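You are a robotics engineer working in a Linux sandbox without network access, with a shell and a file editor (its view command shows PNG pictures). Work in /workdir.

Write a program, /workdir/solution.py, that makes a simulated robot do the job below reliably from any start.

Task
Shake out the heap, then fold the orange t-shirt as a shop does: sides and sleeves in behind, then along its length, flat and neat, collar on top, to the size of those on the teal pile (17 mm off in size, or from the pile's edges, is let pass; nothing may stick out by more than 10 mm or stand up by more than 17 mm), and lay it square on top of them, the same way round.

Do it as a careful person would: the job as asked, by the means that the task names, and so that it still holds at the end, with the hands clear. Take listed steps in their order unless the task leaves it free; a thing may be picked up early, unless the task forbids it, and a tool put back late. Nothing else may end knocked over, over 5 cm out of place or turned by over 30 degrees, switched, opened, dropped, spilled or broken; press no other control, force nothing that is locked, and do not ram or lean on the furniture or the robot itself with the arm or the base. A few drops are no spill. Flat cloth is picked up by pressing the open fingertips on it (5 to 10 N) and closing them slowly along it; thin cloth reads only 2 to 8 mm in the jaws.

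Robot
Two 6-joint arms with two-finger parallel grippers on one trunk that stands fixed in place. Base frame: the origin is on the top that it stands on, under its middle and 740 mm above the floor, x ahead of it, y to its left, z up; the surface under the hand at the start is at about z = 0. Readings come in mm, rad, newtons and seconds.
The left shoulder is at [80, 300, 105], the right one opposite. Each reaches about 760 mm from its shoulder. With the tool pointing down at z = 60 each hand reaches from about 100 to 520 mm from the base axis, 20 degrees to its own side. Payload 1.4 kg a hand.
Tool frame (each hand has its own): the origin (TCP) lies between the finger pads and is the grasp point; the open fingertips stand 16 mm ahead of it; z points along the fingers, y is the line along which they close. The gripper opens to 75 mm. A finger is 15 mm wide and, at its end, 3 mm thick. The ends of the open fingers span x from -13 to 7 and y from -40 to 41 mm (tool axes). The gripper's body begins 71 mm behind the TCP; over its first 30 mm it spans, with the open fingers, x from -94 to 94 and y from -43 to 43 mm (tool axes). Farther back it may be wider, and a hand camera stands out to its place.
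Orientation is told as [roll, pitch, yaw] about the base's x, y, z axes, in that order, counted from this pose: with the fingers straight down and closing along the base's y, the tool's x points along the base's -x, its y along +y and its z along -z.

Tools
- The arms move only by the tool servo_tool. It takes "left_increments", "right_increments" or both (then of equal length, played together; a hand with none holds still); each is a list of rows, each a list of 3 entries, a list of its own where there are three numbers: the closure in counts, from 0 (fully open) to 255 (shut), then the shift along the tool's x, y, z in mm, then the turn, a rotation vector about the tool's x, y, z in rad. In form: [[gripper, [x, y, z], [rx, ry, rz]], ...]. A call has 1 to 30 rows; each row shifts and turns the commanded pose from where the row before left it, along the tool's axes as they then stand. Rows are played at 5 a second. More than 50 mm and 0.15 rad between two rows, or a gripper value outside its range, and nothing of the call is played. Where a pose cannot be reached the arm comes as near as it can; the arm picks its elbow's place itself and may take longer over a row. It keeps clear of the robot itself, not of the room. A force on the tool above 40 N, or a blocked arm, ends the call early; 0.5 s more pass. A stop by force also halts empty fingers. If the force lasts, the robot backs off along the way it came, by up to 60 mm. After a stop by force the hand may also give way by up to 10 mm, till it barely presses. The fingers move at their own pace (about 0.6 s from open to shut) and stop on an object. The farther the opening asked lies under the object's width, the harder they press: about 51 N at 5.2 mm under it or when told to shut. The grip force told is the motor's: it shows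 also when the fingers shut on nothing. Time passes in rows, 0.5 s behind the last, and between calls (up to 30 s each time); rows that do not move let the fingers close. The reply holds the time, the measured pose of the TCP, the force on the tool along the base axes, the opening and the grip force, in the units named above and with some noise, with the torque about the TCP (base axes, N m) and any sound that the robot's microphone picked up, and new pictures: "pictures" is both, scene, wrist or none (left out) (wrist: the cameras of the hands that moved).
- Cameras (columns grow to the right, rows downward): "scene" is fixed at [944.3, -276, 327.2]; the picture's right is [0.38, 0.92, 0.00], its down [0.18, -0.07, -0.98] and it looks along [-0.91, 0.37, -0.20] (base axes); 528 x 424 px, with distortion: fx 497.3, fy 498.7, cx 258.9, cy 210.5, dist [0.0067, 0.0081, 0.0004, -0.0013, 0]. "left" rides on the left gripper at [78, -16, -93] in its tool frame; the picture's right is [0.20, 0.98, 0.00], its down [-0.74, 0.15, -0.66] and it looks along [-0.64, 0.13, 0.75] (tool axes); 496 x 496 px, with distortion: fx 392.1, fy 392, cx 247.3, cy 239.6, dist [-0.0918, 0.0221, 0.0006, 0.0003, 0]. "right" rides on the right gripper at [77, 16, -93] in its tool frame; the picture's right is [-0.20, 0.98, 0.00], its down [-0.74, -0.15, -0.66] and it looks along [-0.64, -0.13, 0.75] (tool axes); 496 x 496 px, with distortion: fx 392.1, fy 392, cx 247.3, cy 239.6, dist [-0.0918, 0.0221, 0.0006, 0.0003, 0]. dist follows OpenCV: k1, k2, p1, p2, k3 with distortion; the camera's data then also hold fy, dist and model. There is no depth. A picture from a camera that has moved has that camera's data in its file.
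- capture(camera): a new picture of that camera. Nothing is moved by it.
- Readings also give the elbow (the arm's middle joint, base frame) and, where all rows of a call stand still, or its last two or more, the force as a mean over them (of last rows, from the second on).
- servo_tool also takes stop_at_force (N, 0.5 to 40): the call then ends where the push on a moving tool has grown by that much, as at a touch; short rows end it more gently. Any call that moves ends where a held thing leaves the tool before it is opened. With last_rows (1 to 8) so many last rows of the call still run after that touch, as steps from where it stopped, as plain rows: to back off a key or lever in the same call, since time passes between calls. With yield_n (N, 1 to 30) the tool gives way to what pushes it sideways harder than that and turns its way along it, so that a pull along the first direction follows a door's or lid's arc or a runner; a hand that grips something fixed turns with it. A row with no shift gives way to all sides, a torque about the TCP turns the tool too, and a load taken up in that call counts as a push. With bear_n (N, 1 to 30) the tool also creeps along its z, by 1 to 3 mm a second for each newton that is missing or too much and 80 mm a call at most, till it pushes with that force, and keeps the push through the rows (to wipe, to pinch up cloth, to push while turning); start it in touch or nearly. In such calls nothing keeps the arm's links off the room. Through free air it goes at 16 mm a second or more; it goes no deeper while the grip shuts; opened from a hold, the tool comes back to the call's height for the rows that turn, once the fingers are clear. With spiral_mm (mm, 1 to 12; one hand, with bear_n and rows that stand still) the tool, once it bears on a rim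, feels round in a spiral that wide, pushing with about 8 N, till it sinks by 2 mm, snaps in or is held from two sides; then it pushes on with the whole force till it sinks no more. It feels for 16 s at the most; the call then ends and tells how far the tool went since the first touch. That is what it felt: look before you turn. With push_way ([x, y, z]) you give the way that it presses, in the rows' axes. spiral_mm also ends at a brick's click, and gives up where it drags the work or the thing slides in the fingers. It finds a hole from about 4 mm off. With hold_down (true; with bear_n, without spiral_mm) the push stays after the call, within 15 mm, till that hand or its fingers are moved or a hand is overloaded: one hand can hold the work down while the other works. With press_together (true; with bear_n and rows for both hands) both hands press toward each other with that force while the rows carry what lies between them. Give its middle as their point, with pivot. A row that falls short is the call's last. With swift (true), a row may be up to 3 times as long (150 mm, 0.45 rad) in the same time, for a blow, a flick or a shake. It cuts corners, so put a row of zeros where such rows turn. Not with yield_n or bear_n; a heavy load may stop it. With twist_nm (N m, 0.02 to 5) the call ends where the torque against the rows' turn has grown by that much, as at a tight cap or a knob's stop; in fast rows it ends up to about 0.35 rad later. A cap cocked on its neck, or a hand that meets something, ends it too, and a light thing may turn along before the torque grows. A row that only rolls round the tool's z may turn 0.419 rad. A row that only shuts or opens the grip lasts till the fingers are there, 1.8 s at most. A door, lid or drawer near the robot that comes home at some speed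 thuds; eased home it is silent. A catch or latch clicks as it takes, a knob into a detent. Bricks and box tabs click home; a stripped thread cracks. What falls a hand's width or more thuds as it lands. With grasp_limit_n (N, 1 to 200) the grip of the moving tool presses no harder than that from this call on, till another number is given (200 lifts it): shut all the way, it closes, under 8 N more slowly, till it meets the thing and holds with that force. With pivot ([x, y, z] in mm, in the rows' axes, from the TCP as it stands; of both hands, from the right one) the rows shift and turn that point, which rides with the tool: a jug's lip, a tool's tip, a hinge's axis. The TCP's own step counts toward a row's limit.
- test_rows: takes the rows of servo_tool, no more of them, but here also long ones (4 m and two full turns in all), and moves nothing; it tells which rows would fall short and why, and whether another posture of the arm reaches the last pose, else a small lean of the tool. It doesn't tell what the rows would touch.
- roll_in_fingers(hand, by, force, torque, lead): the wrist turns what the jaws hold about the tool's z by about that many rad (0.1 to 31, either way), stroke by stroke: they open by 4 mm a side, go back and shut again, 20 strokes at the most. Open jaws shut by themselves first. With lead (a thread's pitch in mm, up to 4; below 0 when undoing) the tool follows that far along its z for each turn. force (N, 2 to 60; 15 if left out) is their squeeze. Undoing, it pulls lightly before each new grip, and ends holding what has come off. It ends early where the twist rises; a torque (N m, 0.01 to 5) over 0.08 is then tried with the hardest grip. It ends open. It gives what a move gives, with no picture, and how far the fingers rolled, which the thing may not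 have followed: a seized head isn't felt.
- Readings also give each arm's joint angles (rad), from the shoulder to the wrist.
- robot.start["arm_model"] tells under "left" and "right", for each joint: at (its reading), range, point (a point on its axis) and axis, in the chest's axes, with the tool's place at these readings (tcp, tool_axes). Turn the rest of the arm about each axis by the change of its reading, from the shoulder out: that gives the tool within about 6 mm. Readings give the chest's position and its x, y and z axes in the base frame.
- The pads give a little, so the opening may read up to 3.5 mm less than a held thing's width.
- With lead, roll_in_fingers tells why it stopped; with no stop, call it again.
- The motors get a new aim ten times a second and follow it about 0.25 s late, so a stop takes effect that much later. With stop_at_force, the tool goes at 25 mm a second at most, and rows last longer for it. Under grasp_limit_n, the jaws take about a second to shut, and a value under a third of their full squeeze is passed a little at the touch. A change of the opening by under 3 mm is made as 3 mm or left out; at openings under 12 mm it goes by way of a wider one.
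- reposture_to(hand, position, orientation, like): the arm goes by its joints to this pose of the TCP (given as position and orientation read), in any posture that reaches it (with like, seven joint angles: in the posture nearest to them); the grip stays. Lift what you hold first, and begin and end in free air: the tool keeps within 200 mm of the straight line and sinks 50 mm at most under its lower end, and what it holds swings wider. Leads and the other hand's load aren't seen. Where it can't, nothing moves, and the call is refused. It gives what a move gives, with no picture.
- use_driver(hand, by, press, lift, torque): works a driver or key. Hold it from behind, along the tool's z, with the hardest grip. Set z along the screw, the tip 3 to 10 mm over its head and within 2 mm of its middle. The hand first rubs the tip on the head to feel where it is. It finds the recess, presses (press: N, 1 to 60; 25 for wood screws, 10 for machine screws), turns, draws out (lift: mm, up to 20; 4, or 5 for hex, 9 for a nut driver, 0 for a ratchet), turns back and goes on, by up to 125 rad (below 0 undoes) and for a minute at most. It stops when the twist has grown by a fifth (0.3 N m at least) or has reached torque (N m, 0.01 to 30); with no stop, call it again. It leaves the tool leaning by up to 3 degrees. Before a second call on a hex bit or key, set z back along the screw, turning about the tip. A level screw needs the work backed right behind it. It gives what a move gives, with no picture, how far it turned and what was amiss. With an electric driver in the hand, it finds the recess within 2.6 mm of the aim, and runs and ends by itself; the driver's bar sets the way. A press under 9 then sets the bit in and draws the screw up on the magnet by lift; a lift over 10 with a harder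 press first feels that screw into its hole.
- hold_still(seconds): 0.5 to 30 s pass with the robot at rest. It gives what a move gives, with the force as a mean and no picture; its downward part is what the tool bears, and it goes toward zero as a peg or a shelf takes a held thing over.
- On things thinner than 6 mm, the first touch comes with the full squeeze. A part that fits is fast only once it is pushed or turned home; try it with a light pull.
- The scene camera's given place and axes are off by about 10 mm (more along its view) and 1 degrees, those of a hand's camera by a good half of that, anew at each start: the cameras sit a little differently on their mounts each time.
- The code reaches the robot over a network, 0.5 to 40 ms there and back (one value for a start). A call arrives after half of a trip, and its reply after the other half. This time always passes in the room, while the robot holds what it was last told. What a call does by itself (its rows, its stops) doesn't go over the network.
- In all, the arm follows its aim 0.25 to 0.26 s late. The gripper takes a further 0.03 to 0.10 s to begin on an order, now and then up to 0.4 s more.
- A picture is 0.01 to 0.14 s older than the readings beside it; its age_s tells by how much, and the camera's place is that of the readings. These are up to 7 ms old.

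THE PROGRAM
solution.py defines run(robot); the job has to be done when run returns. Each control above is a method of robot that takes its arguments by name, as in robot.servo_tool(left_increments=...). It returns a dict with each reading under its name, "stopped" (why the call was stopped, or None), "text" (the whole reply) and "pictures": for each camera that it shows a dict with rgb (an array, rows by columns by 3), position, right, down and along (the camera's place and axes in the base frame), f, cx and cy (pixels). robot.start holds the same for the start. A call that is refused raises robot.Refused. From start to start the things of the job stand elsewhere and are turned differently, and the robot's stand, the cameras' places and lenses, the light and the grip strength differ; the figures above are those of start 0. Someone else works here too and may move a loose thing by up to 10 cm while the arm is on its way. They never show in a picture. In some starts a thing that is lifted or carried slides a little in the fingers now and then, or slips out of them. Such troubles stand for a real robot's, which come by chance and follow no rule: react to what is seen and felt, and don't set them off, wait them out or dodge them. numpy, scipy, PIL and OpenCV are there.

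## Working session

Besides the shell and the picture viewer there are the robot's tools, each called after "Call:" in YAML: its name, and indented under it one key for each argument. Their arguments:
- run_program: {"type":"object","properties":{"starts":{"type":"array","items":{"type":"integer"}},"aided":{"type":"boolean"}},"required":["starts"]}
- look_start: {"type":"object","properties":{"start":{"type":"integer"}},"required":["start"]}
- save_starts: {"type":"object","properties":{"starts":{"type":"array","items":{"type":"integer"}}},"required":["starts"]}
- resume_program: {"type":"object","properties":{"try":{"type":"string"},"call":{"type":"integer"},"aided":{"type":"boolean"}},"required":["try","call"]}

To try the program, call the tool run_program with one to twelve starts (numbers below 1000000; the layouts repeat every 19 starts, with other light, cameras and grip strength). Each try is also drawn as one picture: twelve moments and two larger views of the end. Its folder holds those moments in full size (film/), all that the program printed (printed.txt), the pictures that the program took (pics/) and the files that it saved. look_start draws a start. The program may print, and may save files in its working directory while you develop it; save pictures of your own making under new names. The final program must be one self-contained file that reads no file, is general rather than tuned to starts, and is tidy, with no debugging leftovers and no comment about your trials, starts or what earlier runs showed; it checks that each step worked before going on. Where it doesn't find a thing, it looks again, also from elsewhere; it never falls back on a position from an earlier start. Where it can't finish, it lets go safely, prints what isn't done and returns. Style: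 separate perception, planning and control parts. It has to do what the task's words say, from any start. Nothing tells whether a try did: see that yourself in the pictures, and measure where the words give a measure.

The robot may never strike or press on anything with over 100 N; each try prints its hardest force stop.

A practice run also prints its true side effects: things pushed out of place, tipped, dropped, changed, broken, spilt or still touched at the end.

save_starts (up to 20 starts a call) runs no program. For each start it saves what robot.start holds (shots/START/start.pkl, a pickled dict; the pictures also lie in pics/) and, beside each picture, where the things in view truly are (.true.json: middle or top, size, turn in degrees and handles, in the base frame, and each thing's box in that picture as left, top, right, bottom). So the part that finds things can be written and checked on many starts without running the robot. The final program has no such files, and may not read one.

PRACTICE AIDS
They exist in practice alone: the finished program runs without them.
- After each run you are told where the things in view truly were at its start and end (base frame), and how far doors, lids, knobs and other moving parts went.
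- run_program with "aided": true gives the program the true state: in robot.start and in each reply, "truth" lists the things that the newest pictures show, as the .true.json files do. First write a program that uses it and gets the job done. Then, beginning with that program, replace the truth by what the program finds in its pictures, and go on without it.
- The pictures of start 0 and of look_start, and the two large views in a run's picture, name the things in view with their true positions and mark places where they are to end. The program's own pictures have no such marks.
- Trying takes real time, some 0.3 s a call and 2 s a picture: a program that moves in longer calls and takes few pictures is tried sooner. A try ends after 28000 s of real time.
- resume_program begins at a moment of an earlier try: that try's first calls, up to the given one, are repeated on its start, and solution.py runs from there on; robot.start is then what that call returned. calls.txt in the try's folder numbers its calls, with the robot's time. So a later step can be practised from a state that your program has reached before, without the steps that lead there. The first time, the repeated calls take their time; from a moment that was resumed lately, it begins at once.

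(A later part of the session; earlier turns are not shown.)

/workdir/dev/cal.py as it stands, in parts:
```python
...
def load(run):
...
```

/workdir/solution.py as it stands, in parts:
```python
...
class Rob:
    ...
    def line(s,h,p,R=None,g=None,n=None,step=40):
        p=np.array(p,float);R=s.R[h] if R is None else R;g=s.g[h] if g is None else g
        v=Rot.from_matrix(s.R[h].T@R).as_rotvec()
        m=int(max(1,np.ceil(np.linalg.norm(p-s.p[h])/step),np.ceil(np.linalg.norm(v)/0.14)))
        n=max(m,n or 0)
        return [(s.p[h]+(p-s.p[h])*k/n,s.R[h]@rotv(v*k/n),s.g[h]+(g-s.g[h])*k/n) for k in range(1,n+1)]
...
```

```bash
mkdir -p /workdir/src; cd /workdir/src; cat > a_head.py <<'E'
"""Fold the orange t-shirt as a shop does and lay it on the teal pile."""
from dataclasses import dataclass

import cv2
import numpy as np
from scipy.spatial.transform import Rotation

HANDS = ("left", "right")
UP = np.array([0.0, 0.0, 1.0])
TOOL_DOWN = np.diag([-1.0, 1.0, -1.0])
TIP = np.array([0.0, 0.0, 16.0])        # the point between the fingertips, tool axes
FULL_OPEN = 75.0


class Trouble(Exception):
    """A step that could not be done."""


# ---------------------------------------------------------------- geometry

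def cross(a, b):
    return np.stack([a[..., 1] * b[..., 2] - a[..., 2] * b[..., 1],
                     a[..., 2] * b[..., 0] - a[..., 0] * b[..., 2],
                     a[..., 0] * b[..., 1] - a[..., 1] * b[..., 0]], -1)


def turn(vector):
    """Rotation matrix of a rotation vector."""
    return cv2.Rodrigues(np.asarray(vector, float))[0]


def turn_between(first, second):
    """Rotation vector, in the outer frame, that takes one orientation to another."""
    return Rotation.from_matrix(second @ first.T).as_rotvec()


def unit(vector):
    return np.asarray(vector, float) / np.linalg.norm(vector)


def heading(angle):
    return np.array([np.cos(angle), np.sin(angle)])


def bearing(vector):
    return float(np.arctan2(vector[1], vector[0]))


def wrap(angle):
    return (angle + np.pi) % (2 * np.pi) - np.pi


def lifted(point, z):
    return np.array([point[0], point[1], z], float)


@dataclass
class Frame:
    """A frame on the table. For a shirt, u runs from the collar to the hem and v across."""
    origin: np.ndarray
    angle: float

    @property
    def axes(self):
        return np.array([heading(self.angle), heading(self.angle + np.pi / 2)])

    def world(self, uv):
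        return np.asarray(uv, float) @ self.axes + self.origin

    def local(self, xy):
        return (np.asarray(xy, float)[..., :2] - self.origin) @ self.axes.T


def nearest_edge(points, polygon):
    """For each point: distance outside the nearest edge's line, its normal, and the plain distance."""
    along = np.roll(polygon, -1, 0) - polygon
    offset = points[:, None] - polygon
    share = np.clip((offset * along).sum(2) / (along * along).sum(1), 0, 1)
    offset = offset - share[..., None] * along
    distance = np.linalg.norm(offset, axis=2)
    row, edge = np.arange(len(points)), distance.argmin(1)
    normal = np.c_[along[edge, 1], -along[edge, 0]]
    normal /= np.linalg.norm(normal, axis=1)[:, None]
    return (offset[row, edge] * normal).sum(1), normal, distance[row, edge]


class Arm:
    """Kinematics of one arm, as its motors read it and as it truly stands.

    The errors are: joint offsets (6), the camera's shift and turn on its mount (6),
    the foot's shift (3) and tilt (2), and the gains of the first four joints (4).
    """
    JOINTS = [0, 1, 3, 4, 5, 6]
    SPREAD = np.r_[0.015, 0.015, 0.02, 0.05, 0.04, 0.06, 4, 4, 7, [0.012] * 3, [25] * 3, [0.005] * 2, [0.005] * 4]
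    FLEX = np.array([0, 0.0010, 0.0025, 0.0035, 0.005, 0.007])     # rad for each N m of weight
    MASSES = np.array([1.2, 1.0, 1.3])

    def __init__(self, model, chest):
        self.home = np.array(model["at"])[self.JOINTS]
        self.limits = np.array(model["range"])[self.JOINTS]
        self.points = np.array(model["point"])[self.JOINTS] + chest
        self.axes = np.array([unit(model["axis"][j]) for j in self.JOINTS])
        self.tcp = np.array(model["tcp"]) + chest
        self.tool = Rotation.from_matrix(np.array(model["tool_axes"]).T).as_matrix()
        self.foot = self.points[0, :2]
        self.errors = np.zeros(len(self.SPREAD))

    def chain(self, q):
        """TCP, tool axes, joint points and joint axes by the motors' readings."""
        rotation, shift, points, axes = np.eye(3), np.zeros(3), [], []
        for point, axis, angle in zip(self.points, self.axes, q - self.home):
            points.append(rotation @ point + shift)
            axes.append(rotation @ axis)
            rotation = rotation @ turn(axis * angle)
            shift = points[-1] - rotation @ point
        return rotation @ self.tcp + shift, rotation @ self.tool, np.array(points), np.array(axes)

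    def posture(self, q):
        """All that the errors' effect depends on at these readings."""
        tcp, _, points, axes = self.chain(q)
        centres = np.array([points[1] + points[2], points[2] + points[3], points[4] + tcp]) / 2
        borne = np.arange(6)[:, None] <= np.array([1, 2, 5])
        lever = (cross(centres - points[:, None], -0.0098 * UP) * axes[:, None]).sum(2)
        return q, points, axes, (lever * borne) @ self.MASSES

    def correction(self, posture, errors=None):
        """Rotation and shift that take the hand from where it is read to where it is."""
        errors = self.errors if errors is None else errors
        q, points, axes, torque = posture
        slip = errors[:6] + self.FLEX * torque + np.r_[errors[17:21], 0, 0] * (q - self.home)
        rotation = turn([errors[15], errors[16], 0])
        shift = points[0] - rotation @ points[0] + errors[12:15]
        for point, axis, angle in zip(points, axes, slip):
            fixed = rotation @ point + shift
            rotation = rotation @ turn(axis * angle)
            shift = fixed - rotation @ point
        return rotation, shift

    def true_pose(self, q):
        """Where the fingertips are, and the tool's axes."""
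        tcp, tool, _, _ = self.chain(q)
        rotation, shift = self.correction(self.posture(q))
        return rotation @ (tcp + tool @ TIP) + shift, rotation @ tool

    def seed(self, tip, tool):
        """Readings from which the solver finds the usual posture for this pose."""
        azimuth = bearing(tip[:2] - self.foot)
        roll = wrap(bearing(-tool[:, 0]) - azimuth)
        return np.array([azimuth * self.axes[0, 2], 0.3, 1.5, 1.1, 1.57, np.clip(roll * self.axes[5, 2], -2, 2)])

    def solve(self, tip, tool, q=None, margin=0.04):
        """Readings that truly put the fingertips there, and by how much (mm) they miss."""
        q = self.seed(tip, tool) if q is None else np.array(q, float)
        last = np.inf
        for step in range(30):
            here, axes_here = self.true_pose(q)
            miss = np.r_[tip - here, 200 * turn_between(axes_here, tool)]
            size = np.linalg.norm(miss)
            if size < 0.1 or (step > 5 and size > 0.98 * last):
                break
            last = size
            _, _, points, axes = self.chain(q)
            jacobian = np.vstack([cross(axes, here - points).T, 200 * axes.T])
            change = np.linalg.solve(jacobian.T @ jacobian + 30 * np.eye(6), jacobian.T @ miss)
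            change *= min(1.0, 0.4 / max(np.abs(change).max(), 1e-9))
            q = np.clip(q + change, self.limits[:, 0] + margin, self.limits[:, 1] - margin)
        return q, size


E
cat > b_percept.py <<'E'
# ---------------------------------------------------------------- perception

# Half of the garment's pattern in its own frame, from the hem's corner to the back of the neck.
PATTERN = np.array([[434.5, 166.5], [168, 166.5], [186, 204], [97, 261], [84, 252],
                    [33, 162], [-5, 67.5], [-16.5, 54.5], [-5.5, 33]])
OUTLINE = np.vstack([PATTERN, [[0, 0]], PATTERN[::-1] * [1, -1]])
CLOTH_Z = 3.0
SEEN_TIPS = np.array([[3.5, -40.5, 18.0], [3.5, 40.5, 18.0]])    # the open tips' corners, tool axes
HIDDEN, TABLE, ORANGE, TEAL = range(4)


def grown(mask, pixels):
    return cv2.dilate(mask.astype(np.uint8), np.ones((2 * pixels + 1,) * 2, np.uint8)) > 0


def cleaned(mask, pixels):
    return cv2.morphologyEx(mask.astype(np.uint8), cv2.MORPH_OPEN, np.ones((pixels, pixels), np.uint8)) > 0


def classify(rgb):
    """Label each pixel by its colour; the robot's dark parts hide what lies behind them."""
    image = cv2.GaussianBlur(rgb.astype(np.float32), (0, 0), 0.8)
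    red, green, blue = np.moveaxis(image, 2, 0)
    total = image.sum(2) + 15
    orange = cleaned(((red - blue) / total > 0.24) & (red > 55), 3)
    teal = cleaned((np.minimum(green, blue + 6) - red) / total > 0.12, 3)
    dark = cleaned((image.max(2) < 75) & ~orange & ~teal, 5)
    labels = np.full(red.shape, TABLE, np.uint8)
    labels[dark] = HIDDEN
    labels[teal] = TEAL
    labels[orange] = ORANGE
    return labels


class View:
    """One picture, and the way between its pixels and the room."""

    def __init__(self, picture, arm=None, q=None):
        self.rgb, self.arm = picture["rgb"], arm
        self.lens = np.array([[picture["f"], 0, picture["cx"]], [0, picture["fy"], picture["cy"]], [0, 0, 1]])
        self.distortion = np.array(picture["dist"], float)
        axes = np.c_[picture["right"], picture["down"], picture["along"]]
        self.given = np.array(picture["position"], float), Rotation.from_matrix(axes).as_matrix()
        self.posture = arm.posture(q) if arm else None
        self.labels = classify(self.rgb)

    def on_mount(self, errors):
        place, axes = self.given
        return place + axes @ errors[6:9], axes @ turn(errors[9:12])

    def camera(self, errors=None):
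        """The camera's place and axes, with the arm's errors taken out."""
        if self.arm is None:
            return self.given
        errors = self.arm.errors if errors is None else errors
        rotation, shift = self.arm.correction(self.posture, errors)
        place, axes = self.on_mount(errors)
        return rotation @ place + shift, rotation @ axes

    def rays(self, pixels):
        flat = cv2.undistortPoints(np.float64(pixels).reshape(-1, 1, 2), self.lens, self.distortion)
        return np.c_[flat.reshape(-1, 2), np.ones(len(pixels))]

    def ground(self, pixels, z):
        place, axes = self.camera()
        rays = self.rays(pixels) @ axes.T
        return place[:2] + rays[:, :2] * (z - place[2]) / np.minimum(rays[:, 2:], -0.02)

    def pixels(self, points):
        """Where points of the room show; those out of the lens's field fall far outside."""
        place, axes = self.camera()
        local = (points - place) @ axes
        flat = local[..., :2] / np.maximum(local[..., 2:], 1.0)
        square = np.minimum((flat * flat).sum(-1, keepdims=True), 1.5)
        flat = flat * (1 + self.distortion[0] * square + self.distortion[1] * square * square)
        flat[local[..., 2] < 1] = -9
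        return np.float32(np.clip(flat, -9, 9) * self.lens[[0, 1], [0, 1]] + self.lens[:2, 2])

    def sample(self, image, points, smooth=False):
        return cv2.remap(image, self.pixels(points), None, cv2.INTER_LINEAR if smooth else cv2.INTER_NEAREST)

    def hide_links(self, joints, radius=60.0):
        """Blank what a chain of links may cover, but for cloth that plainly shows there."""
        place, axes = self.camera()
        points = np.vstack([np.linspace(a, b, 12) for a, b in zip(joints, joints[1:])])
        cover = np.zeros_like(self.labels)
        for pixel, depth in zip(self.pixels(points), (points - place) @ axes[:, 2]):
            if depth > 40:
                cv2.circle(cover, (int(pixel[0]), int(pixel[1])), int(self.lens[0, 0] * radius / depth), 1, -1)
        self.labels[(cover > 0) & (self.labels == TABLE)] = HIDDEN

    def outline(self, label, step=4, beside=(TABLE,)):
        """Pixels on the edge of a thing, where only the given things lie beside it."""
        unsure = grown(~np.isin(self.labels, (label, *beside)), 6)
        unsure[:3] = unsure[-3:] = unsure[:, :3] = unsure[:, -3:] = True
        contours, _ = cv2.findContours(np.uint8(self.labels == label), cv2.RETR_EXTERNAL, cv2.CHAIN_APPROX_NONE)
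        pixels = np.vstack([np.zeros((0, 2), int)] + [c[::step, 0] for c in contours if cv2.contourArea(c) > 600])
        return pixels[~unsure[pixels[:, 1], pixels[:, 0]]]


def find_fingers(views):
    """The open gripper's mask in a hand's pictures: it is dark in all of them. Also its two tips."""
    bright = np.percentile([cv2.GaussianBlur(v.rgb, (0, 0), 1).max(2) for v in views], 85, axis=0)
    count, parts, stats, _ = cv2.connectedComponentsWithStats(np.uint8(bright < 0.6 * np.median(bright[:130])))
    low = stats[:, cv2.CC_STAT_TOP] + stats[:, cv2.CC_STAT_HEIGHT] > 0.85 * len(bright)
    mask = np.isin(parts, [k for k in range(1, count) if low[k] and stats[k, cv2.CC_STAT_AREA] > 3000])
    tips = []
    for first, last in ((60, 250), (280, 440)):
        rows, columns = np.nonzero(mask[:, first:last])
        if len(rows) == 0:
            return mask, None
        tips.append([first + columns[rows <= rows.min() + 3].mean(), rows.min()])
    return mask, np.array(tips)


class TopView:
    """The table seen from above, put together from several views for a plane at height z."""

    def __init__(self, views, frame, u_range, v_range, z, cell=2.0):
        self.frame, self.cell = frame, cell
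        self.u, self.v = np.arange(*u_range, cell), np.arange(*v_range, cell)
        self.uv = np.stack(np.meshgrid(self.u, self.v, indexing="ij"), -1)
        points = np.dstack([frame.world(self.uv), np.full(self.uv.shape[:2], z)])
        votes = np.zeros((4, *self.uv.shape[:2]))
        colour = np.zeros(points.shape)
        for view in views:
            labels = view.sample(view.labels, points)
            ray = points - view.camera()[0]
            weight = (labels != HIDDEN) * (ray[..., 2] ** 2 / (ray * ray).sum(2)) ** 8
            colour += weight[..., None] * view.sample(view.rgb, points, smooth=True)
            for label in (TABLE, ORANGE, TEAL):
                votes[label] += weight * (labels == label)
        self.labels = votes.argmax(0)
        self.rgb = np.uint8(colour / np.maximum(votes.sum(0), 1e-30)[..., None])

    def blob(self, label):
        """Mask of the largest patch of a thing, its holes filled."""
        contours, _ = cv2.findContours(np.uint8(cleaned(self.labels == label, 3)),
                                       cv2.RETR_EXTERNAL, cv2.CHAIN_APPROX_NONE)
        mask = np.zeros(self.labels.shape, np.uint8)
        if contours:
            cv2.drawContours(mask, [max(contours, key=cv2.contourArea)], -1, 1, -1)
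        return mask > 0


def whole_table(views, z):
    return TopView(views, Frame(np.zeros(2), 0.0), (-50, 900), (-850, 850), z, cell=5.0)


def match_pattern(top):
    """The frame in which the flat shirt's pattern best covers the orange, and the share that agrees."""
    blob = top.blob(ORANGE)
    if blob.sum() * top.cell ** 2 < 20000:
        return None, 0.0
    score = np.float32(blob) - np.float32((top.labels != HIDDEN) & ~blob)
    half = int(330 / top.cell)
    score = np.pad(score, half)
    middle, best = np.array([210.0, 0.0]), (-np.inf, None)
    for angle in np.radians(np.arange(-180, 180, 4)):
        shape = np.zeros((2 * half + 1,) * 2, np.float32)
        corners = Frame(np.zeros(2), angle).world(OUTLINE - middle) / top.cell + half
        cv2.fillPoly(shape, [np.int32(np.round(corners[:, ::-1]))], 1.0)
        _, value, _, (column, row) = cv2.minMaxLoc(cv2.matchTemplate(score, shape, cv2.TM_CCORR))
        if value > best[0]:
            centre = top.frame.world(top.uv[row, column])
            best = value, Frame(centre - middle[0] * heading(angle), angle)
    return best[1], best[0] / blob.sum()


def slopes(function, values, indices=None):
    """Jacobian by small steps."""
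    base = function(values)
    result = np.zeros((len(base), len(values)))
    for k in range(len(values)) if indices is None else indices:
        result[:, k] = (function(values + 1e-5 * (np.arange(len(values)) == k)) - base) / 1e-5
    return base, result


def calibrate(arms, views, tips, shirt):
    """Fit both arms' errors and the shirt's frame so that all views show the flat shirt's pattern.

    The fingertips in the pictures tie each camera to its hand, and the hands are true at their
    start pose. Returns the shirt's frame and the median misfit in mm.
    """
    size = len(Arm.SPREAD)
    spread = np.r_[Arm.SPREAD, Arm.SPREAD, 100, 100, 1]
    state = np.r_[arms["left"].errors, arms["right"].errors, shirt.origin, shirt.angle]
    span = {hand: slice(k * size, (k + 1) * size) for k, hand in enumerate(HANDS)}
    edges = [(hand, view, view.outline(ORANGE)) for hand in HANDS for view in views if view.arm is arms[hand]]
    edges = [(hand, view, view.rays(pixels)) for hand, view, pixels in edges if len(pixels) > 10]
    misfit = [np.array([np.inf])]
    for round_ in range(14 if edges else 0):
        normal, gradient = np.diag(spread ** -2.0), np.r_[state[:-3], 0, 0, 0] / spread ** 2
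        shirt, misfit = Frame(state[-3:-1], state[-1]), []

        def add(hand, residual, by_errors, weight=1.0, by_shirt=0.0):
            jacobian = np.zeros((len(residual), len(state)))
            jacobian[:, span[hand]], jacobian[:, -3:] = by_errors, by_shirt
            normal[:] += (jacobian.T * weight) @ jacobian
            gradient[:] += jacobian.T @ (weight * residual)

        for hand, view, rays in edges:
            place, axes = view.camera(state[span[hand]])

            def twist(errors):
                moved, turned = view.camera(errors)
                return np.r_[(turned @ axes.T)[[2, 0, 1], [1, 2, 0]], moved]

            rays = rays @ axes.T
            depth = (CLOTH_Z - place[2]) / np.minimum(rays[:, 2], -0.05)
            reach = rays * depth[:, None]
            uv = shirt.local(reach + place)
            residual, outward, distance = nearest_edge(uv, OUTLINE)
            across = outward @ shirt.axes
            pull = np.c_[across, -(across * rays[:, :2]).sum(1) / np.minimum(rays[:, 2], -0.05)]
            noise = np.hypot(0.7, depth / view.lens[0, 0] * np.linalg.norm(pull, axis=1))
            weight = min(1, 25 / len(rays)) / (noise ** 2 + (distance / max(1.5, 20 * 0.6 ** round_)) ** 2)
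            add(hand, residual, np.c_[cross(reach, pull), pull] @ slopes(twist, state[span[hand]])[1], weight,
                np.c_[-across, outward[:, 0] * uv[:, 1] - outward[:, 1] * uv[:, 0]])
            misfit.append(distance)
        for hand, arm in arms.items():
            view = next(v for v in views if v.arm is arm)
            tcp, tool, _, _ = arm.chain(view.posture[0])

            def tip_misfit(errors):
                place, axes = view.on_mount(errors)
                local = (SEEN_TIPS @ tool.T + tcp - place) @ axes
                return (local / local[:, 2:] - view.rays(tips[hand]))[:, :2].ravel() * view.lens[0, 0] / 2

            def start_misfit(errors):
                rotation, shift = arm.correction(arm.posture(arm.home), errors)
                return (rotation @ arm.tcp + shift - arm.tcp) / 2

            add(hand, *slopes(start_misfit, state[span[hand]]))
            if tips[hand] is not None:
                add(hand, *slopes(tip_misfit, state[span[hand]], range(6, 12)))
        state = state - np.linalg.solve(normal, gradient)
    for hand in HANDS:
        arms[hand].errors = state[span[hand]]
    return Frame(state[-3:-1], state[-1]), float(np.median(np.concatenate(misfit)))


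E
cat > c_control.py <<'E'
# ---------------------------------------------------------------- control

def closure(opening):
    return int(np.clip(round(255 * (1 - opening / FULL_OPEN)), 0, 255))


class Driver:
    """Moves the arms along paths given in true coordinates, and keeps what they report.

    A path is a list of (joint readings, opening in mm), one for each row.
    """
    ROW_MM, ROW_RAD = 48.0, 0.145

    def __init__(self, robot):
        self.robot, self.reply = robot, robot.start
        chest = np.array(self.reply["chest position"])
        self.arms = {hand: Arm(self.reply["arm_model"][hand], chest) for hand in HANDS}
        self.aim, self.told = {}, {}
        self.opening = {hand: FULL_OPEN for hand in HANDS}
        for hand in HANDS:
            self.take_up(hand)

    def joints(self, hand):
        return np.array(self.reply[hand + "_joint angles"])[Arm.JOINTS]

    def pose(self, hand):
        return self.arms[hand].true_pose(self.joints(hand))

    def aimed(self, hand):
        return self.arms[hand].true_pose(self.aim[hand])

    def width(self, hand):
        return self.reply[hand + "_gripper_width"]

    def take_up(self, hand):
        """Count the next rows from where the hand stands."""
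        self.aim[hand] = self.joints(hand)
        self.told[hand] = self.arms[hand].chain(self.aim[hand])[:2]

    def rows_between(self, hand, first, second, pace=1.0):
        (p0, r0), (p1, r1) = (self.arms[hand].chain(q)[:2] for q in (first, second))
        return max(np.linalg.norm(p1 - p0) / self.ROW_MM, np.linalg.norm(turn_between(r0, r1)) / self.ROW_RAD) / pace

    def play(self, paths, pictures="none", swift=False, **options):
        """Play the hands' paths together. Returns whether they were played to the end as asked."""
        count = max(len(path) for path in paths.values())
        paths = {hand: path + path[-1:] * (count - len(path)) for hand, path in paths.items()}
        last, steps = dict(self.aim), []
        for k in range(count):
            need = max(self.rows_between(hand, last[hand], path[k][0], 3 if swift else 1)
                       for hand, path in paths.items())
            for share in np.linspace(0, 1, 2 if need <= 1 else int(need * 1.15) + 2)[1:]:
                steps.append({hand: (last[hand] + share * (path[k][0] - last[hand]), path[k][1])
                              for hand, path in paths.items()})
            last.update({hand: path[k][0] for hand, path in paths.items()})
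        if swift:
            options["swift"] = True
        for first in range(0, len(steps), 30):
            rows = {hand + "_increments": [self.row(hand, *step[hand]) for step in steps[first:first + 30]]
                    for hand in paths}
            self.reply = self.robot.servo_tool(pictures=pictures if first + 30 >= len(steps) else "none",
                                               **rows, **options)
            short = [hand for hand in paths if hand + " hand out of reach" in self.reply["text"]]
            if short or self.reply["stopped"]:
                for hand in paths if self.reply["stopped"] else short:
                    self.take_up(hand)
                return False
        return True

    def row(self, hand, q, opening):
        (p0, r0), (p1, r1) = self.told[hand], self.arms[hand].chain(q)[:2]
        self.told[hand], self.aim[hand], self.opening[hand] = (p1, r1), q, opening
        return [closure(opening), (r0.T @ (p1 - p0)).tolist(), (r0.T @ turn_between(r0, r1)).tolist()]

    def by_joints(self, hand, goal, opening=None, pace=1.0):
        """Path that turns all joints evenly to the goal."""
        start, opening = self.aim[hand], self.opening[hand] if opening is None else opening
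        marks = np.linspace(start, goal, 7)
        need = 6 * max(self.rows_between(hand, a, b, pace) for a, b in zip(marks, marks[1:]))
        return [(q, opening) for q in np.linspace(start, goal, int(need * 1.03) + 2)[1:]]

    def through(self, hand, poses):
        """Path through true poses (fingertips, tool axes, opening)."""
        q, path = self.aim[hand], []
        for tip, tool, opening in poses:
            q, _ = self.arms[hand].solve(tip, tool, q)
            path.append((q, opening))
        return path

    def straight(self, hand, tip, tool=None, opening=None, step=40.0, rows=1):
        """Path along a straight line."""
        start, axes = self.aimed(hand)
        swing = np.zeros(3) if tool is None else turn_between(axes, tool)
        before = self.opening[hand]
        change = 0.0 if opening is None else opening - before
        rows = int(np.ceil(max(rows, np.linalg.norm(tip - start) / step, np.linalg.norm(swing) / 0.13)))
        return self.through(hand, [(start + s * (tip - start), turn(s * swing) @ axes, before + s * change)
                                   for s in np.linspace(0, 1, rows + 1)[1:]])

    def still(self, hand, rows=1, opening=None):
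        return [(self.aim[hand], self.opening[hand] if opening is None else opening)] * rows


class Eyes:
    """Aims the hand cameras and takes views."""
    WRISTS = {1: (1.45, 1.2, 1.9), -1: (1.45, 1.94, -1.9)}     # rolled either way, the camera looks down
    FREE_RAY = np.array([0.0, -0.25, 1.0])                      # the middle of what the fingers leave free
    PARK = np.array([-0.45, -0.15, 1.6, 1.4, 1.57, 0.0])

    def __init__(self, driver):
        self.driver, self.mount, self.fingers = driver, {}, {}
        for hand in HANDS:
            place, axes = View(driver.reply["pictures"][hand]).given
            tcp, tool = driver.told[hand]
            self.mount[hand] = tool.T @ (place - tcp) - TIP, tool.T @ axes

    def posture_for(self, hand, target, roll, height=410.0):
        """Joint readings from which the hand's camera looks down on the target."""
        arm = self.driver.arms[hand]
        place, axes = self.mount[hand]

        def misfit(q):
            tip, tool = arm.true_pose(np.r_[q, self.WRISTS[roll]])
            eye, ray = tip + tool @ place, tool @ axes @ self.FREE_RAY
            hit = eye[:2] - ray[:2] * eye[2] / min(ray[2], -0.2)
            return np.r_[hit - target, 2 * (eye[2] - height), 3000 * min(0.0, q[1] + 0.42), 3000 * max(0.0, q[1] - 0.45)]

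        q = np.array([bearing(target - arm.foot) * arm.axes[0, 2] - 0.35 * roll, -0.2, 1.5])
        for _ in range(12):
            residual, jacobian = slopes(misfit, q)
            q = q - np.clip(np.linalg.lstsq(jacobian, residual, rcond=None)[0], -0.25, 0.25)
        return np.r_[q, self.WRISTS[roll]]

    def park(self, *hands):
        self.driver.play({hand: self.driver.by_joints(hand, self.PARK, FULL_OPEN, 2) for hand in hands}, swift=True)

    def look_from(self, postures):
        """Move the given hands to these joint readings and take their cameras' views."""
        driver = self.driver
        paths = {hand: driver.by_joints(hand, q, FULL_OPEN, 2) for hand, q in postures.items()}
        if not driver.play({hand: path + path[-1:] * 2 for hand, path in paths.items()}, "wrist", swift=True):
            driver.play({hand: driver.still(hand, 2, FULL_OPEN) for hand in postures}, "wrist")
        return [self.view(hand) for hand in postures]

    def view(self, hand):
        driver = self.driver
        view = View(driver.reply["pictures"][hand], driver.arms[hand], driver.joints(hand))
        if hand in self.fingers:
            view.labels[self.fingers[hand]] = HIDDEN
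        for other in HANDS:
            tcp, _, points, _ = driver.arms[other].chain(driver.joints(other))
            foot = lifted(points[0], 0)
            view.hide_links([foot, *points[1:3]] if other == hand else [foot, *points[1:], tcp])
        return view

    def look_at(self, hand, target, roll=None, height=410.0):
        if roll is None:
            roll = 1 if self.driver.aim[hand][5] > 0 else -1
        return self.look_from({hand: self.posture_for(hand, np.asarray(target), roll, height)})[0]


E
cat > d_survey.py <<'E'
def tool_axes(yaw, lean=(0.0, 0.0)):
    """Tool pointing down, its camera toward yaw + 180 degrees, the fingers leaning by a vector (rad)."""
    return turn([lean[1], -lean[0], 0.0]) @ turn([0.0, 0.0, yaw]) @ TOOL_DOWN


def survey(driver, eyes):
    """Look over the table, find the flat shirt, and calibrate both arms on it."""
    arms, views = driver.arms, []
    eyes.park(*HANDS)
    for swing in (-0.9, -0.35, 0.1):
        views += eyes.look_from({hand: np.r_[swing, -0.2, 1.45, Eyes.WRISTS[1]] for hand in HANDS})
    for hand, other in (HANDS, HANDS[::-1]):
        driver.play({other: driver.by_joints(other, np.r_[-0.6, -0.2, 1.45, Eyes.WRISTS[1]], pace=2)}, swift=True)
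        views += eyes.look_from({hand: np.r_[0.6, -0.2, 1.45, Eyes.WRISTS[1]]})
    shirt, agreement = match_pattern(whole_table(views, CLOTH_Z))
    if shirt is None:
        raise Trouble("no orange shirt was found")
    corners = shirt.world([[410, 140], [410, -140], [120, 190], [120, -190]])
    for hand, other in (HANDS[::-1], HANDS):
        arm = arms[hand]
        eyes.park(other)
        reach = np.linalg.norm(corners - arm.foot, axis=1)
        for roll in (1, -1):
            for k in np.argsort(reach * -roll):
                if 230 < reach[k] < 700:
                    views.append(eyes.look_at(hand, corners[k], roll))
        for k in np.argsort(np.abs(reach - 440))[:2]:
            out = unit(corners[k] - arm.foot)
            tip = arm.foot + out * np.clip(reach[k] - 20, 260, 500)
            q, miss = arm.solve(lifted(tip, 130), tool_axes(bearing(out), 0.4 * out))
            if miss < 1 and reach[k] < 640:
                views += eyes.look_from({hand: q})
    eyes.park(*HANDS)
    tips = {}
    for hand in HANDS:
        own = [view for view in views if view.arm is arms[hand]]
        mask, tips[hand] = find_fingers(own)
        eyes.fingers[hand] = grown(mask, 3)
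        for view in own:
            view.labels[eyes.fingers[hand]] = HIDDEN
    shirt, misfit = calibrate(arms, views, tips, shirt)
    return shirt, misfit, agreement, views


E
cat > x_dev.py <<'E'
import pickle, time, os, sys
np.set_printoptions(precision=1, suppress=True, linewidth=200)
T0 = time.time()
LOG = open('log.txt', 'w')
def say(*a):
    print(*a, file=LOG, flush=True)
def things(reply, name='orange'):
    t = reply.get('truth') or []
    t = t['things'] if isinstance(t, dict) else t
    return [x for x in t if name in x['name']]
_play = Driver.play
NCALL = [0]
def play(self, paths, *a, **k):
    ok = _play(self, paths, *a, **k)
    r = self.reply
    for h in paths:
        p, R = self.pose(h); c, _ = self.aimed(h)
        say(f"  [{NCALL[0]}] {sys._getframe(1).f_code.co_name:10s} t={r['clock']:.1f} real={time.time()-T0:.0f} {h[0]} aim{c} off{p-c} z{np.round(R[:,2]*100).astype(int)} F{np.array(r[h+'_wrist_force'])} w={r[h+'_gripper_width']}", '' if ok else 'FAIL %s %s' % (r['stopped'], [x for x in r['text'].split('\n') if 'reach' in x]))
    return ok
Driver.play = play
class Counted:
    def __init__(s, r): s.r = r; s.start = r.start; s.Refused = r.Refused
    def __getattr__(s, n):
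        def f(*a, **k):
            NCALL[0] += 1
            return getattr(s.r, n)(*a, **k)
        return f
def tell(d, frame, tag):
    for x in things(d.reply):
        say(tag, 'own', np.c_[frame.local(np.array(x['own_corners'])), np.array(x['own_corners'])[:, 2]].round().astype(int).tolist(), 'neck', frame.local(x['neck']).round(), 'top', x['top_z'], 'open', x['lies_open'], {k: v for k, v in x.items() if k not in ('own_corners', 'neck', 'top_z', 'lies_open', 'corners', 'centre', 'name', 'box')})
def draw(views, frame, name, z=8, ur=(-60, 500), vr=(-300, 300)):
    t = TopView(views, frame, ur, vr, z, 1.0); im = t.rgb.copy()
    for v in (-94.5, 94.5): im[::6, int(v - vr[0])] = (0, 0, 255)
    for u in (0, 217, 434):
        if ur[0] < u < ur[1]: im[int(u - ur[0]), ::6] = (0, 0, 255)
    cv2.imwrite(name + '.png', im[..., ::-1])
E
cat > /workdir/dev/e3.py <<'E'
def run(robot):
    d=Driver(Counted(robot)); eyes=Eyes(d)
    shirt,misfit,agree,views=survey(d,eyes)
    o=things(robot.start)[0]; C=np.array(o['own_corners'])
    print('misfit %.2f agree %.2f'%(misfit,agree),'views',len(views),'calls',NCALL[0],'t',d.reply['clock'],'corner err',(shirt.local(C)[:2]-[[434.5,166.5],[434.5,-166.5]]).ravel(),'neck',shirt.local(o['neck']))
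    pickle.dump((robot.start,[(v.rgb,v.labels,v.lens,v.distortion,v.given,v.posture,[h for h in HANDS if v.arm is d.arms[h]][0]) for v in views],{h:d.arms[h].errors for h in HANDS},(shirt.origin,shirt.angle),eyes.fingers),open('survey.pkl','wb'))
    draw(views,shirt,'map0',3)
    print(os.getcwd(),os.path.exists('/workdir/dev'))
E
cat > /workdir/dev/mk.sh <<'E'
#!/bin/bash
cd /workdir; cat src/a_head.py src/b_percept.py src/c_control.py src/d_survey.py src/x_dev.py "$@" > solution.py; python3 -m py_compile solution.py; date
E
chmod +x /workdir/dev/mk.sh; /workdir/dev/mk.sh dev/e3.py
```

```text
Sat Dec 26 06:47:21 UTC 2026
```

Call:
run_program:
  starts: [1,2,3,5,6,12,14,16]
  aided: true

```text
start 1: the program ran to its end; ended at 54 s after 27 calls; force stops 0; side effects: none; picture: runs/006_start1/film.png
truly, at the start (base frame, mm): orange t-shirt middle [302.0, -85.0, 2.0], its own corners (two of the hem, then the upper outer ends) [[525.0, 92.0, 2.0], [541.0, -241.0, 2.0], [199.0, -343.0, 3.0], [175.0, 161.0, 3.0]], the middle of its top edge [99.0, -95.0, 2.0], 100% lying open; folded teal t-shirt middle [360.0, 358.0, 31.0], turned 72.0 degrees; folded teal t-shirt middle [350.0, 356.0, 10.0], turned 69.0 degrees
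truly, at the end (base frame, mm): orange t-shirt middle [302.0, -85.0, 2.0], its own corners (two of the hem, then the upper outer ends) [[525.0, 92.0, 2.0], [541.0, -241.0, 2.0], [199.0, -343.0, 3.0], [175.0, 161.0, 3.0]], the middle of its top edge [99.0, -95.0, 2.0], 100% lying open; folded teal t-shirt middle [360.0, 358.0, 31.0], turned 72.0 degrees; folded teal t-shirt middle [350.0, 356.0, 10.0], turned 69.0 degrees
misfit 0.52 agree 0.89 views 24 calls 27 t 54.3 corner err [-0.6 -0.6 -2.1 -0.9] neck [-1.3  1.6]
/workdir/runs/006_start1 True

start 2: the program ran to its end; ended at 56 s after 27 calls; force stops 0; side effects: none; picture: runs/006_start2/film.png
truly, at the start (base frame, mm): orange t-shirt middle [288.0, -26.0, 2.0], its own corners (two of the hem, then the upper outer ends) [[514.0, 147.0, 2.0], [524.0, -186.0, 2.0], [181.0, -282.0, 3.0], [166.0, 223.0, 3.0]], the middle of its top edge [85.0, -32.0, 2.0], 100% lying open; folded teal t-shirt middle [337.0, 416.0, 31.0], turned 76.0 degrees; folded teal t-shirt middle [328.0, 416.0, 10.0], turned 73.0 degrees
truly, at the end (base frame, mm): orange t-shirt middle [288.0, -26.0, 2.0], its own corners (two of the hem, then the upper outer ends) [[514.0, 147.0, 2.0], [524.0, -186.0, 2.0], [181.0, -282.0, 3.0], [166.0, 223.0, 3.0]], the middle of its top edge [85.0, -32.0, 2.0], 100% lying open; folded teal t-shirt middle [337.0, 416.0, 31.0], turned 76.0 degrees; folded teal t-shirt middle [328.0, 416.0, 10.0], turned 73.0 degrees
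misfit 0.48 agree 0.94 views 24 calls 27 t 56.1 corner err [ 1.3 -0.4  0.5 -0.5] neck [1.2 1. ]
/workdir/runs/006_start2 True

start 3: the program ran to its end; ended at 52 s after 25 calls; force stops 0; side effects: none; picture: runs/006_start3/film.png
truly, at the start (base frame, mm): orange t-shirt middle [399.0, -358.0, 2.0], its own corners (two of the hem, then the upper outer ends) [[443.0, -76.0, 2.0], [680.0, -310.0, 2.0], [498.0, -617.0, 3.0], [138.0, -262.0, 3.0]], the middle of its top edge [256.0, -502.0, 2.0], 100% lying open; folded teal t-shirt middle [250.0, 57.0, 31.0], turned 132.0 degrees; folded teal t-shirt middle [243.0, 50.0, 10.0], turned 130.0 degrees
truly, at the end (base frame, mm): orange t-shirt middle [399.0, -358.0, 2.0], its own corners (two of the hem, then the upper outer ends) [[443.0, -76.0, 2.0], [680.0, -310.0, 2.0], [498.0, -617.0, 3.0], [138.0, -262.0, 3.0]], the middle of its top edge [256.0, -502.0, 2.0], 100% lying open; folded teal t-shirt middle [250.0, 57.0, 31.0], turned 132.0 degrees; folded teal t-shirt middle [243.0, 50.0, 10.0], turned 130.0 degrees
misfit 0.70 agree 0.70 views 22 calls 25 t 52.1 corner err [-0.   2.9 -2.7  2.9] neck [-1.4  6.6]
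/workdir/runs/006_start3 True

start 5: the program ran to its end; ended at 56 s after 27 calls; force stops 0; side effects: none; picture: runs/006_start5/film.png
truly, at the start (base frame, mm): orange t-shirt middle [277.0, 8.0, 2.0], its own corners (two of the hem, then the upper outer ends) [[502.0, 183.0, 2.0], [514.0, -150.0, 2.0], [171.0, -249.0, 3.0], [153.0, 256.0, 3.0]], the middle of its top edge [74.0, 0.0, 2.0], 100% lying open; folded teal t-shirt middle [352.0, 366.0, 31.0], turned 92.0 degrees; folded teal t-shirt middle [342.0, 361.0, 10.0], turned 90.0 degrees
truly, at the end (base frame, mm): orange t-shirt middle [277.0, 8.0, 2.0], its own corners (two of the hem, then the upper outer ends) [[502.0, 183.0, 2.0], [514.0, -150.0, 2.0], [171.0, -249.0, 3.0], [153.0, 256.0, 3.0]], the middle of its top edge [74.0, 0.0, 2.0], 100% lying open
misfit 0.49 agree 0.92 views 24 calls 27 t 56.0 corner err [-0.8 -0.7 -0.3 -1. ] neck [-0.4 -2.4]
/workdir/runs/006_start5 True

start 6: the program ran to its end; ended at 60 s after 29 calls; force stops 0; side effects: none; picture: runs/006_start6/film.png
truly, at the start (base frame, mm): orange t-shirt middle [297.0, -73.0, 2.0], its own corners (two of the hem, then the upper outer ends) [[528.0, 94.0, 2.0], [529.0, -239.0, 2.0], [183.0, -326.0, 3.0], [181.0, 179.0, 3.0]], the middle of its top edge [94.0, -74.0, 2.0], 100% lying open; folded teal t-shirt middle [396.0, 424.0, 31.0], turned 89.0 degrees; folded teal t-shirt middle [386.0, 422.0, 10.0], turned 87.0 degrees
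truly, at the end (base frame, mm): orange t-shirt middle [297.0, -73.0, 2.0], its own corners (two of the hem, then the upper outer ends) [[528.0, 94.0, 2.0], [529.0, -239.0, 2.0], [183.0, -326.0, 3.0], [181.0, 179.0, 3.0]], the middle of its top edge [94.0, -74.0, 2.0], 100% lying open; folded teal t-shirt middle [396.0, 424.0, 31.0], turned 89.0 degrees; folded teal t-shirt middle [386.0, 422.0, 10.0], turned 87.0 degrees
misfit 0.48 agree 0.85 views 26 calls 29 t 60.1 corner err [-0.5 -1.  -0.8 -1. ] neck [-0.7 -0.8]
/workdir/runs/006_start6 True

start 12: the program ran to its end; ended at 55 s after 27 calls; force stops 0; side effects: none; picture: runs/006_start12/film.png
truly, at the start (base frame, mm): orange t-shirt middle [294.0, -8.0, 2.0], its own corners (two of the hem, then the upper outer ends) [[543.0, 131.0, 2.0], [505.0, -200.0, 2.0], [152.0, -246.0, 3.0], [208.0, 255.0, 3.0]], the middle of its top edge [92.0, 14.0, 2.0], 100% lying open; folded teal t-shirt middle [400.0, 511.0, 31.0], turned 73.0 degrees; folded teal t-shirt middle [390.0, 510.0, 10.0], turned 71.0 degrees
truly, at the end (base frame, mm): orange t-shirt middle [294.0, -8.0, 2.0], its own corners (two of the hem, then the upper outer ends) [[543.0, 131.0, 2.0], [505.0, -200.0, 2.0], [152.0, -246.0, 3.0], [208.0, 255.0, 3.0]], the middle of its top edge [92.0, 14.0, 2.0], 100% lying open; folded teal t-shirt middle [400.0, 511.0, 31.0], turned 73.0 degrees; folded teal t-shirt middle [390.0, 510.0, 10.0], turned 71.0 degrees
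misfit 0.55 agree 0.95 views 24 calls 27 t 55.3 corner err [0.2 0.5 0.1 0.3] neck [-0.  -0.5]
/workdir/runs/006_start12 True

start 14: the program ran to its end; ended at 56 s after 27 calls; force stops 0; side effects: none; picture: runs/006_start14/film.png
truly, at the start (base frame, mm): orange t-shirt middle [334.0, -156.0, 2.0], its own corners (two of the hem, then the upper outer ends) [[558.0, 21.0, 2.0], [573.0, -312.0, 2.0], [231.0, -414.0, 3.0], [208.0, 91.0, 3.0]], the middle of its top edge [131.0, -165.0, 2.0], 100% lying open; folded teal t-shirt middle [386.0, 287.0, 31.0], turned 98.0 degrees; folded teal t-shirt middle [375.0, 277.0, 10.0], turned 95.0 degrees
truly, at the end (base frame, mm): orange t-shirt middle [334.0, -156.0, 2.0], its own corners (two of the hem, then the upper outer ends) [[558.0, 21.0, 2.0], [573.0, -312.0, 2.0], [231.0, -414.0, 3.0], [208.0, 91.0, 3.0]], the middle of its top edge [131.0, -165.0, 2.0], 100% lying open; folded teal t-shirt middle [386.0, 287.0, 31.0], turned 98.0 degrees; folded teal t-shirt middle [375.0, 277.0, 10.0], turned 95.0 degrees
misfit 0.63 agree 0.87 views 24 calls 27 t 55.9 corner err [ 3.9 -0.5  1.3 -0.9] neck [2.1 2.8]
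/workdir/runs/006_start14 True

start 16: the program ran to its end; ended at 51 s after 25 calls; force stops 0; side effects: none; picture: runs/006_start16/film.png
truly, at the start (base frame, mm): orange t-shirt middle [463.0, -340.0, 2.0], its own corners (two of the hem, then the upper outer ends) [[446.0, -55.0, 2.0], [727.0, -233.0, 2.0], [614.0, -572.0, 3.0], [188.0, -301.0, 3.0]], the middle of its top edge [354.0, -511.0, 2.0], 100% lying open; folded teal t-shirt middle [219.0, 76.0, 31.0], turned 150.0 degrees; folded teal t-shirt middle [221.0, 60.0, 10.0], turned 147.0 degrees
truly, at the end (base frame, mm): orange t-shirt middle [463.0, -340.0, 2.0], its own corners (two of the hem, then the upper outer ends) [[446.0, -55.0, 2.0], [727.0, -233.0, 2.0], [614.0, -572.0, 3.0], [188.0, -301.0, 3.0]], the middle of its top edge [354.0, -511.0, 2.0], 100% lying open; folded teal t-shirt middle [219.0, 76.0, 31.0], turned 150.0 degrees; folded teal t-shirt middle [221.0, 60.0, 10.0], turned 147.0 degrees
misfit 0.65 agree 0.81 views 22 calls 25 t 50.9 corner err [1.1 1.3 0.9 1.6] neck [1.1 1.7]
/workdir/runs/006_start16 True
```

```bash
cd /workdir; grep -h FAIL runs/006*/log.txt | cut -c1-300 | head; tail -qn1 runs/006*/log.txt | cut -c1-60
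```

```text
  [27] park       t=54.3 real=70 r aim[ 281.4 -406.8  192.9]
  [27] park       t=55.3 real=66 r aim[ 281.4 -406.8  193.2]
  [27] park       t=55.9 real=71 r aim[ 281.5 -407.   193. ]
  [25] park       t=50.9 real=64 r aim[ 281.4 -406.7  192.9]
  [27] park       t=56.1 real=73 r aim[ 281.5 -406.9  192.9]
  [25] park       t=52.1 real=65 r aim[ 281.4 -406.9  192.9]
  [27] park       t=56.0 real=73 r aim[ 281.3 -406.7  193. ]
  [29] park       t=60.1 real=72 r aim[ 281.4 -406.9  193.2]
```

```bash
cd /workdir; mkdir -p cache; for d in runs/006_start*; do python3 - <<E
import pickle
s,v,e,sh,f=pickle.load(open('$d/survey.pkl','rb'))
pickle.dump((s,e,sh,f),open('cache/'+'$d'.split('start')[1]+'.pkl','wb'))
E
done
cat >> src/x_dev.py <<'E'
import re
START = int(re.findall(r'start(\d+)', os.getcwd())[-1]) if 'start' in os.getcwd() else -1
def setup(robot):
    f = f'/workdir/cache/{START}.pkl'
    r = Counted(robot)
    if os.path.exists(f):
        s, e, sh, fingers = pickle.load(open(f, 'rb'))
        now = robot.start; r.start = s
        d = Driver(r); eyes = Eyes(d); d.reply = now; eyes.fingers = fingers
        for h in HANDS: d.arms[h].errors = e[h]; d.take_up(h); d.opening[h] = 75. if d.width(h) > 20 else 0.
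        shirt = Frame(*sh)
        if now['clock'] == 0: eyes.park(*HANDS)
    else:
        d = Driver(r); eyes = Eyes(d)
        shirt, misfit, agree, views = survey(d, eyes)
        pickle.dump((robot.start, {h: d.arms[h].errors for h in HANDS}, (shirt.origin, shirt.angle), eyes.fingers), open(f, 'wb'))
    return d, eyes, shirt
def snap(d, name, *cams):
    for c in cams:
        cv2.imwrite(f'{name}_{c}.png', d.robot.capture(camera=c)['pictures'][c]['rgb'][..., ::-1])
STIFF = np.array([80., 80, 80, 10, 10, 10])
def pressed(arm, q, newtons):
    tcp, tool, points, axes = arm.chain(q)
    return q + cross(axes, tcp + tool @ TIP - points) @ (-newtons * UP) / 1000 / STIFF
def pick_tool(arm, tips, closing, extra=(0, 0)):
    best = None
    for yaw in (bearing(closing) + np.pi / 2, bearing(closing) - np.pi / 2):
        for lean in (0, .15, .3, .45, .6, .7, -.15, -.3):
            ok = True
            for t in tips:
                q, miss = arm.solve(t, tool_axes(yaw, lean * heading(yaw) + np.array(extra)), margin=0.08)
                ok &= miss < 1
            cost = abs(lean) + 0.1 * abs(q[5])
            if ok and (best is None or cost < best[0]): best = cost, yaw, lean
    if best is None: raise Trouble('no tool')
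    return best[1:]
def pinch(d, grasps, force=5., rows=6, keep=1.0, roll=0.0):
    # grasps: hand -> (inner point, outward dir, opening, yaw, lean)
    T = {h: tool_axes(g[3], g[4] * heading(g[3]) + roll * g[1]) for h, g in grasps.items()}
    mid = {h: g[0] + g[1] * g[2] / 2 for h, g in grasps.items()}
    d.play({h: d.by_joints(h, d.arms[h].solve(lifted(mid[h], 70), T[h])[0], grasps[h][2], 2) for h in grasps}, swift=True)
    d.play({h: d.straight(h, lifted(mid[h], 14), T[h], step=30) for h in grasps})
    for h in grasps:
        off = lifted(mid[h], 14) - d.pose(h)[0]; mid[h] = mid[h] + 0.7 * off[:2]
    def press(h, s, w):
        g = grasps[h]
        q, _ = d.arms[h].solve(lifted(mid[h] - g[1] * s * keep * g[2] / 2, 2), T[h], d.aim[h])
        return pressed(d.arms[h], q, force), w
    d.play({h: d.straight(h, lifted(mid[h], 2), T[h], rows=1) + [press(h, 0, grasps[h][2])] * 2 for h in grasps}, 'wrist')
    for h in grasps:
        tcp, tool, points, axes = d.arms[h].chain(d.joints(h))
        say('   dq', (d.aim[h] - d.joints(h)) * 1000, 'tau', -(cross(axes, tcp - points) @ d.reply[h + '_wrist_force']) / 10 - 100 * axes @ d.reply[h + '_torque'], 'tipz', d.pose(h)[0][2])
    d.play({h: [press(h, s, grasps[h][2] * (1 - s)) for s in np.linspace(0, 1, rows + 1)[1:]] + [press(h, 1, 0)] for h in grasps}, 'wrist')
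    return T
def arc(d, h, a, b, T, height, z1, lean1, n=12, out=None):
    P = []
    for s in np.linspace(0, 1, n + 1):
        th = np.pi * s
        P.append((lifted(a + (b - a) * (1 - np.cos(th)) / 2, 4 + (z1 - 4) * s + height * np.sin(th)), turn(s * np.array([lean1[1], -lean1[0], 0])) @ T, 0.))
    return d.through(h, P)
def overview(d, eyes, shirt, name, z=8):
    V = []
    for h, pts in (('left', [(110, 90), (340, 90)]), ('right', [(110, -90), (340, -90)])):
        for p in pts: V.append(eyes.look_at(h, shirt.world(p), 1))
        eyes.park(h)
    draw(V, shirt, name, z); tell(d, shirt, name)
    return V
E
cat > dev/e4.py <<'E'
def side(d,eyes,shirt,sg,kind,name,lean=0.5,margin=22,opening=36,keep=1.0,hk=0.7):
    h='left' if sg>0 else 'right'; o='right' if sg>0 else 'left'
    G={'sleeve':([140,233],[0.54,0.84]),'hem':([412,166.5],[0,1]),'mid':([240,166.5],[0,1])}
    jobs={h:kind} if kind!='two' else {h:'sleeve',o:'hem'}
    grasps={};ends={}
    for hh,k in jobs.items():
        e,n=np.array(G[k][0],float),np.array(G[k][1],float)
        inner=e-margin*n; end=np.array([inner[0],189-inner[1]+8])
        a,b=shirt.world(inner*[1,sg]),shirt.world(end*[1,sg]); out=(n*[1,sg])@shirt.axes
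        yaw,ln=pick_tool(d.arms[hh],[lifted(a,2),lifted(b,15),lifted((a+b)/2,hk*(inner[1]-94))],out)
        say(name,hh,k,'yaw %.2f lean %.2f'%(yaw,ln))
        grasps[hh]=(a,out,opening,yaw,ln); ends[hh]=(a,b,hk*(inner[1]-94))
    T=pinch(d,grasps,keep=keep); tell(d,shirt,name+' pinched')
    outw=sg*shirt.axes[1]
    P={hh:arc(d,hh,a,b,T[hh],H,16,lean*outw) for hh,(a,b,H) in ends.items()}
    d.play({hh:p[:7] for hh,p in P.items()},'both'); tell(d,shirt,name+' top')
    d.play({hh:p[7:] for hh,p in P.items()},'both'); tell(d,shirt,name+' over')
    d.play({hh:d.still(hh,2,30) for hh in P},'wrist')
    d.play({hh:d.straight(hh,d.aimed(hh)[0]+lifted(-40*outw,60),step=20) for hh in P},'both')
    eyes.park(*P)
    overview(d,eyes,shirt,name)
def run(robot):
    d,eyes,shirt=setup(robot)
    A,B={2:('sleeve','hem'),6:('hem','mid'),12:('mid','sleeve'),1:('two','mid')}[START]
    side(d,eyes,shirt,1,A,'m1')
    side(d,eyes,shirt,-1,B,'m2',lean=0.0,margin=28,opening=40,keep=0.5)
E
dev/mk.sh dev/e4.py
```

```text
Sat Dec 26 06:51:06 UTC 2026
```

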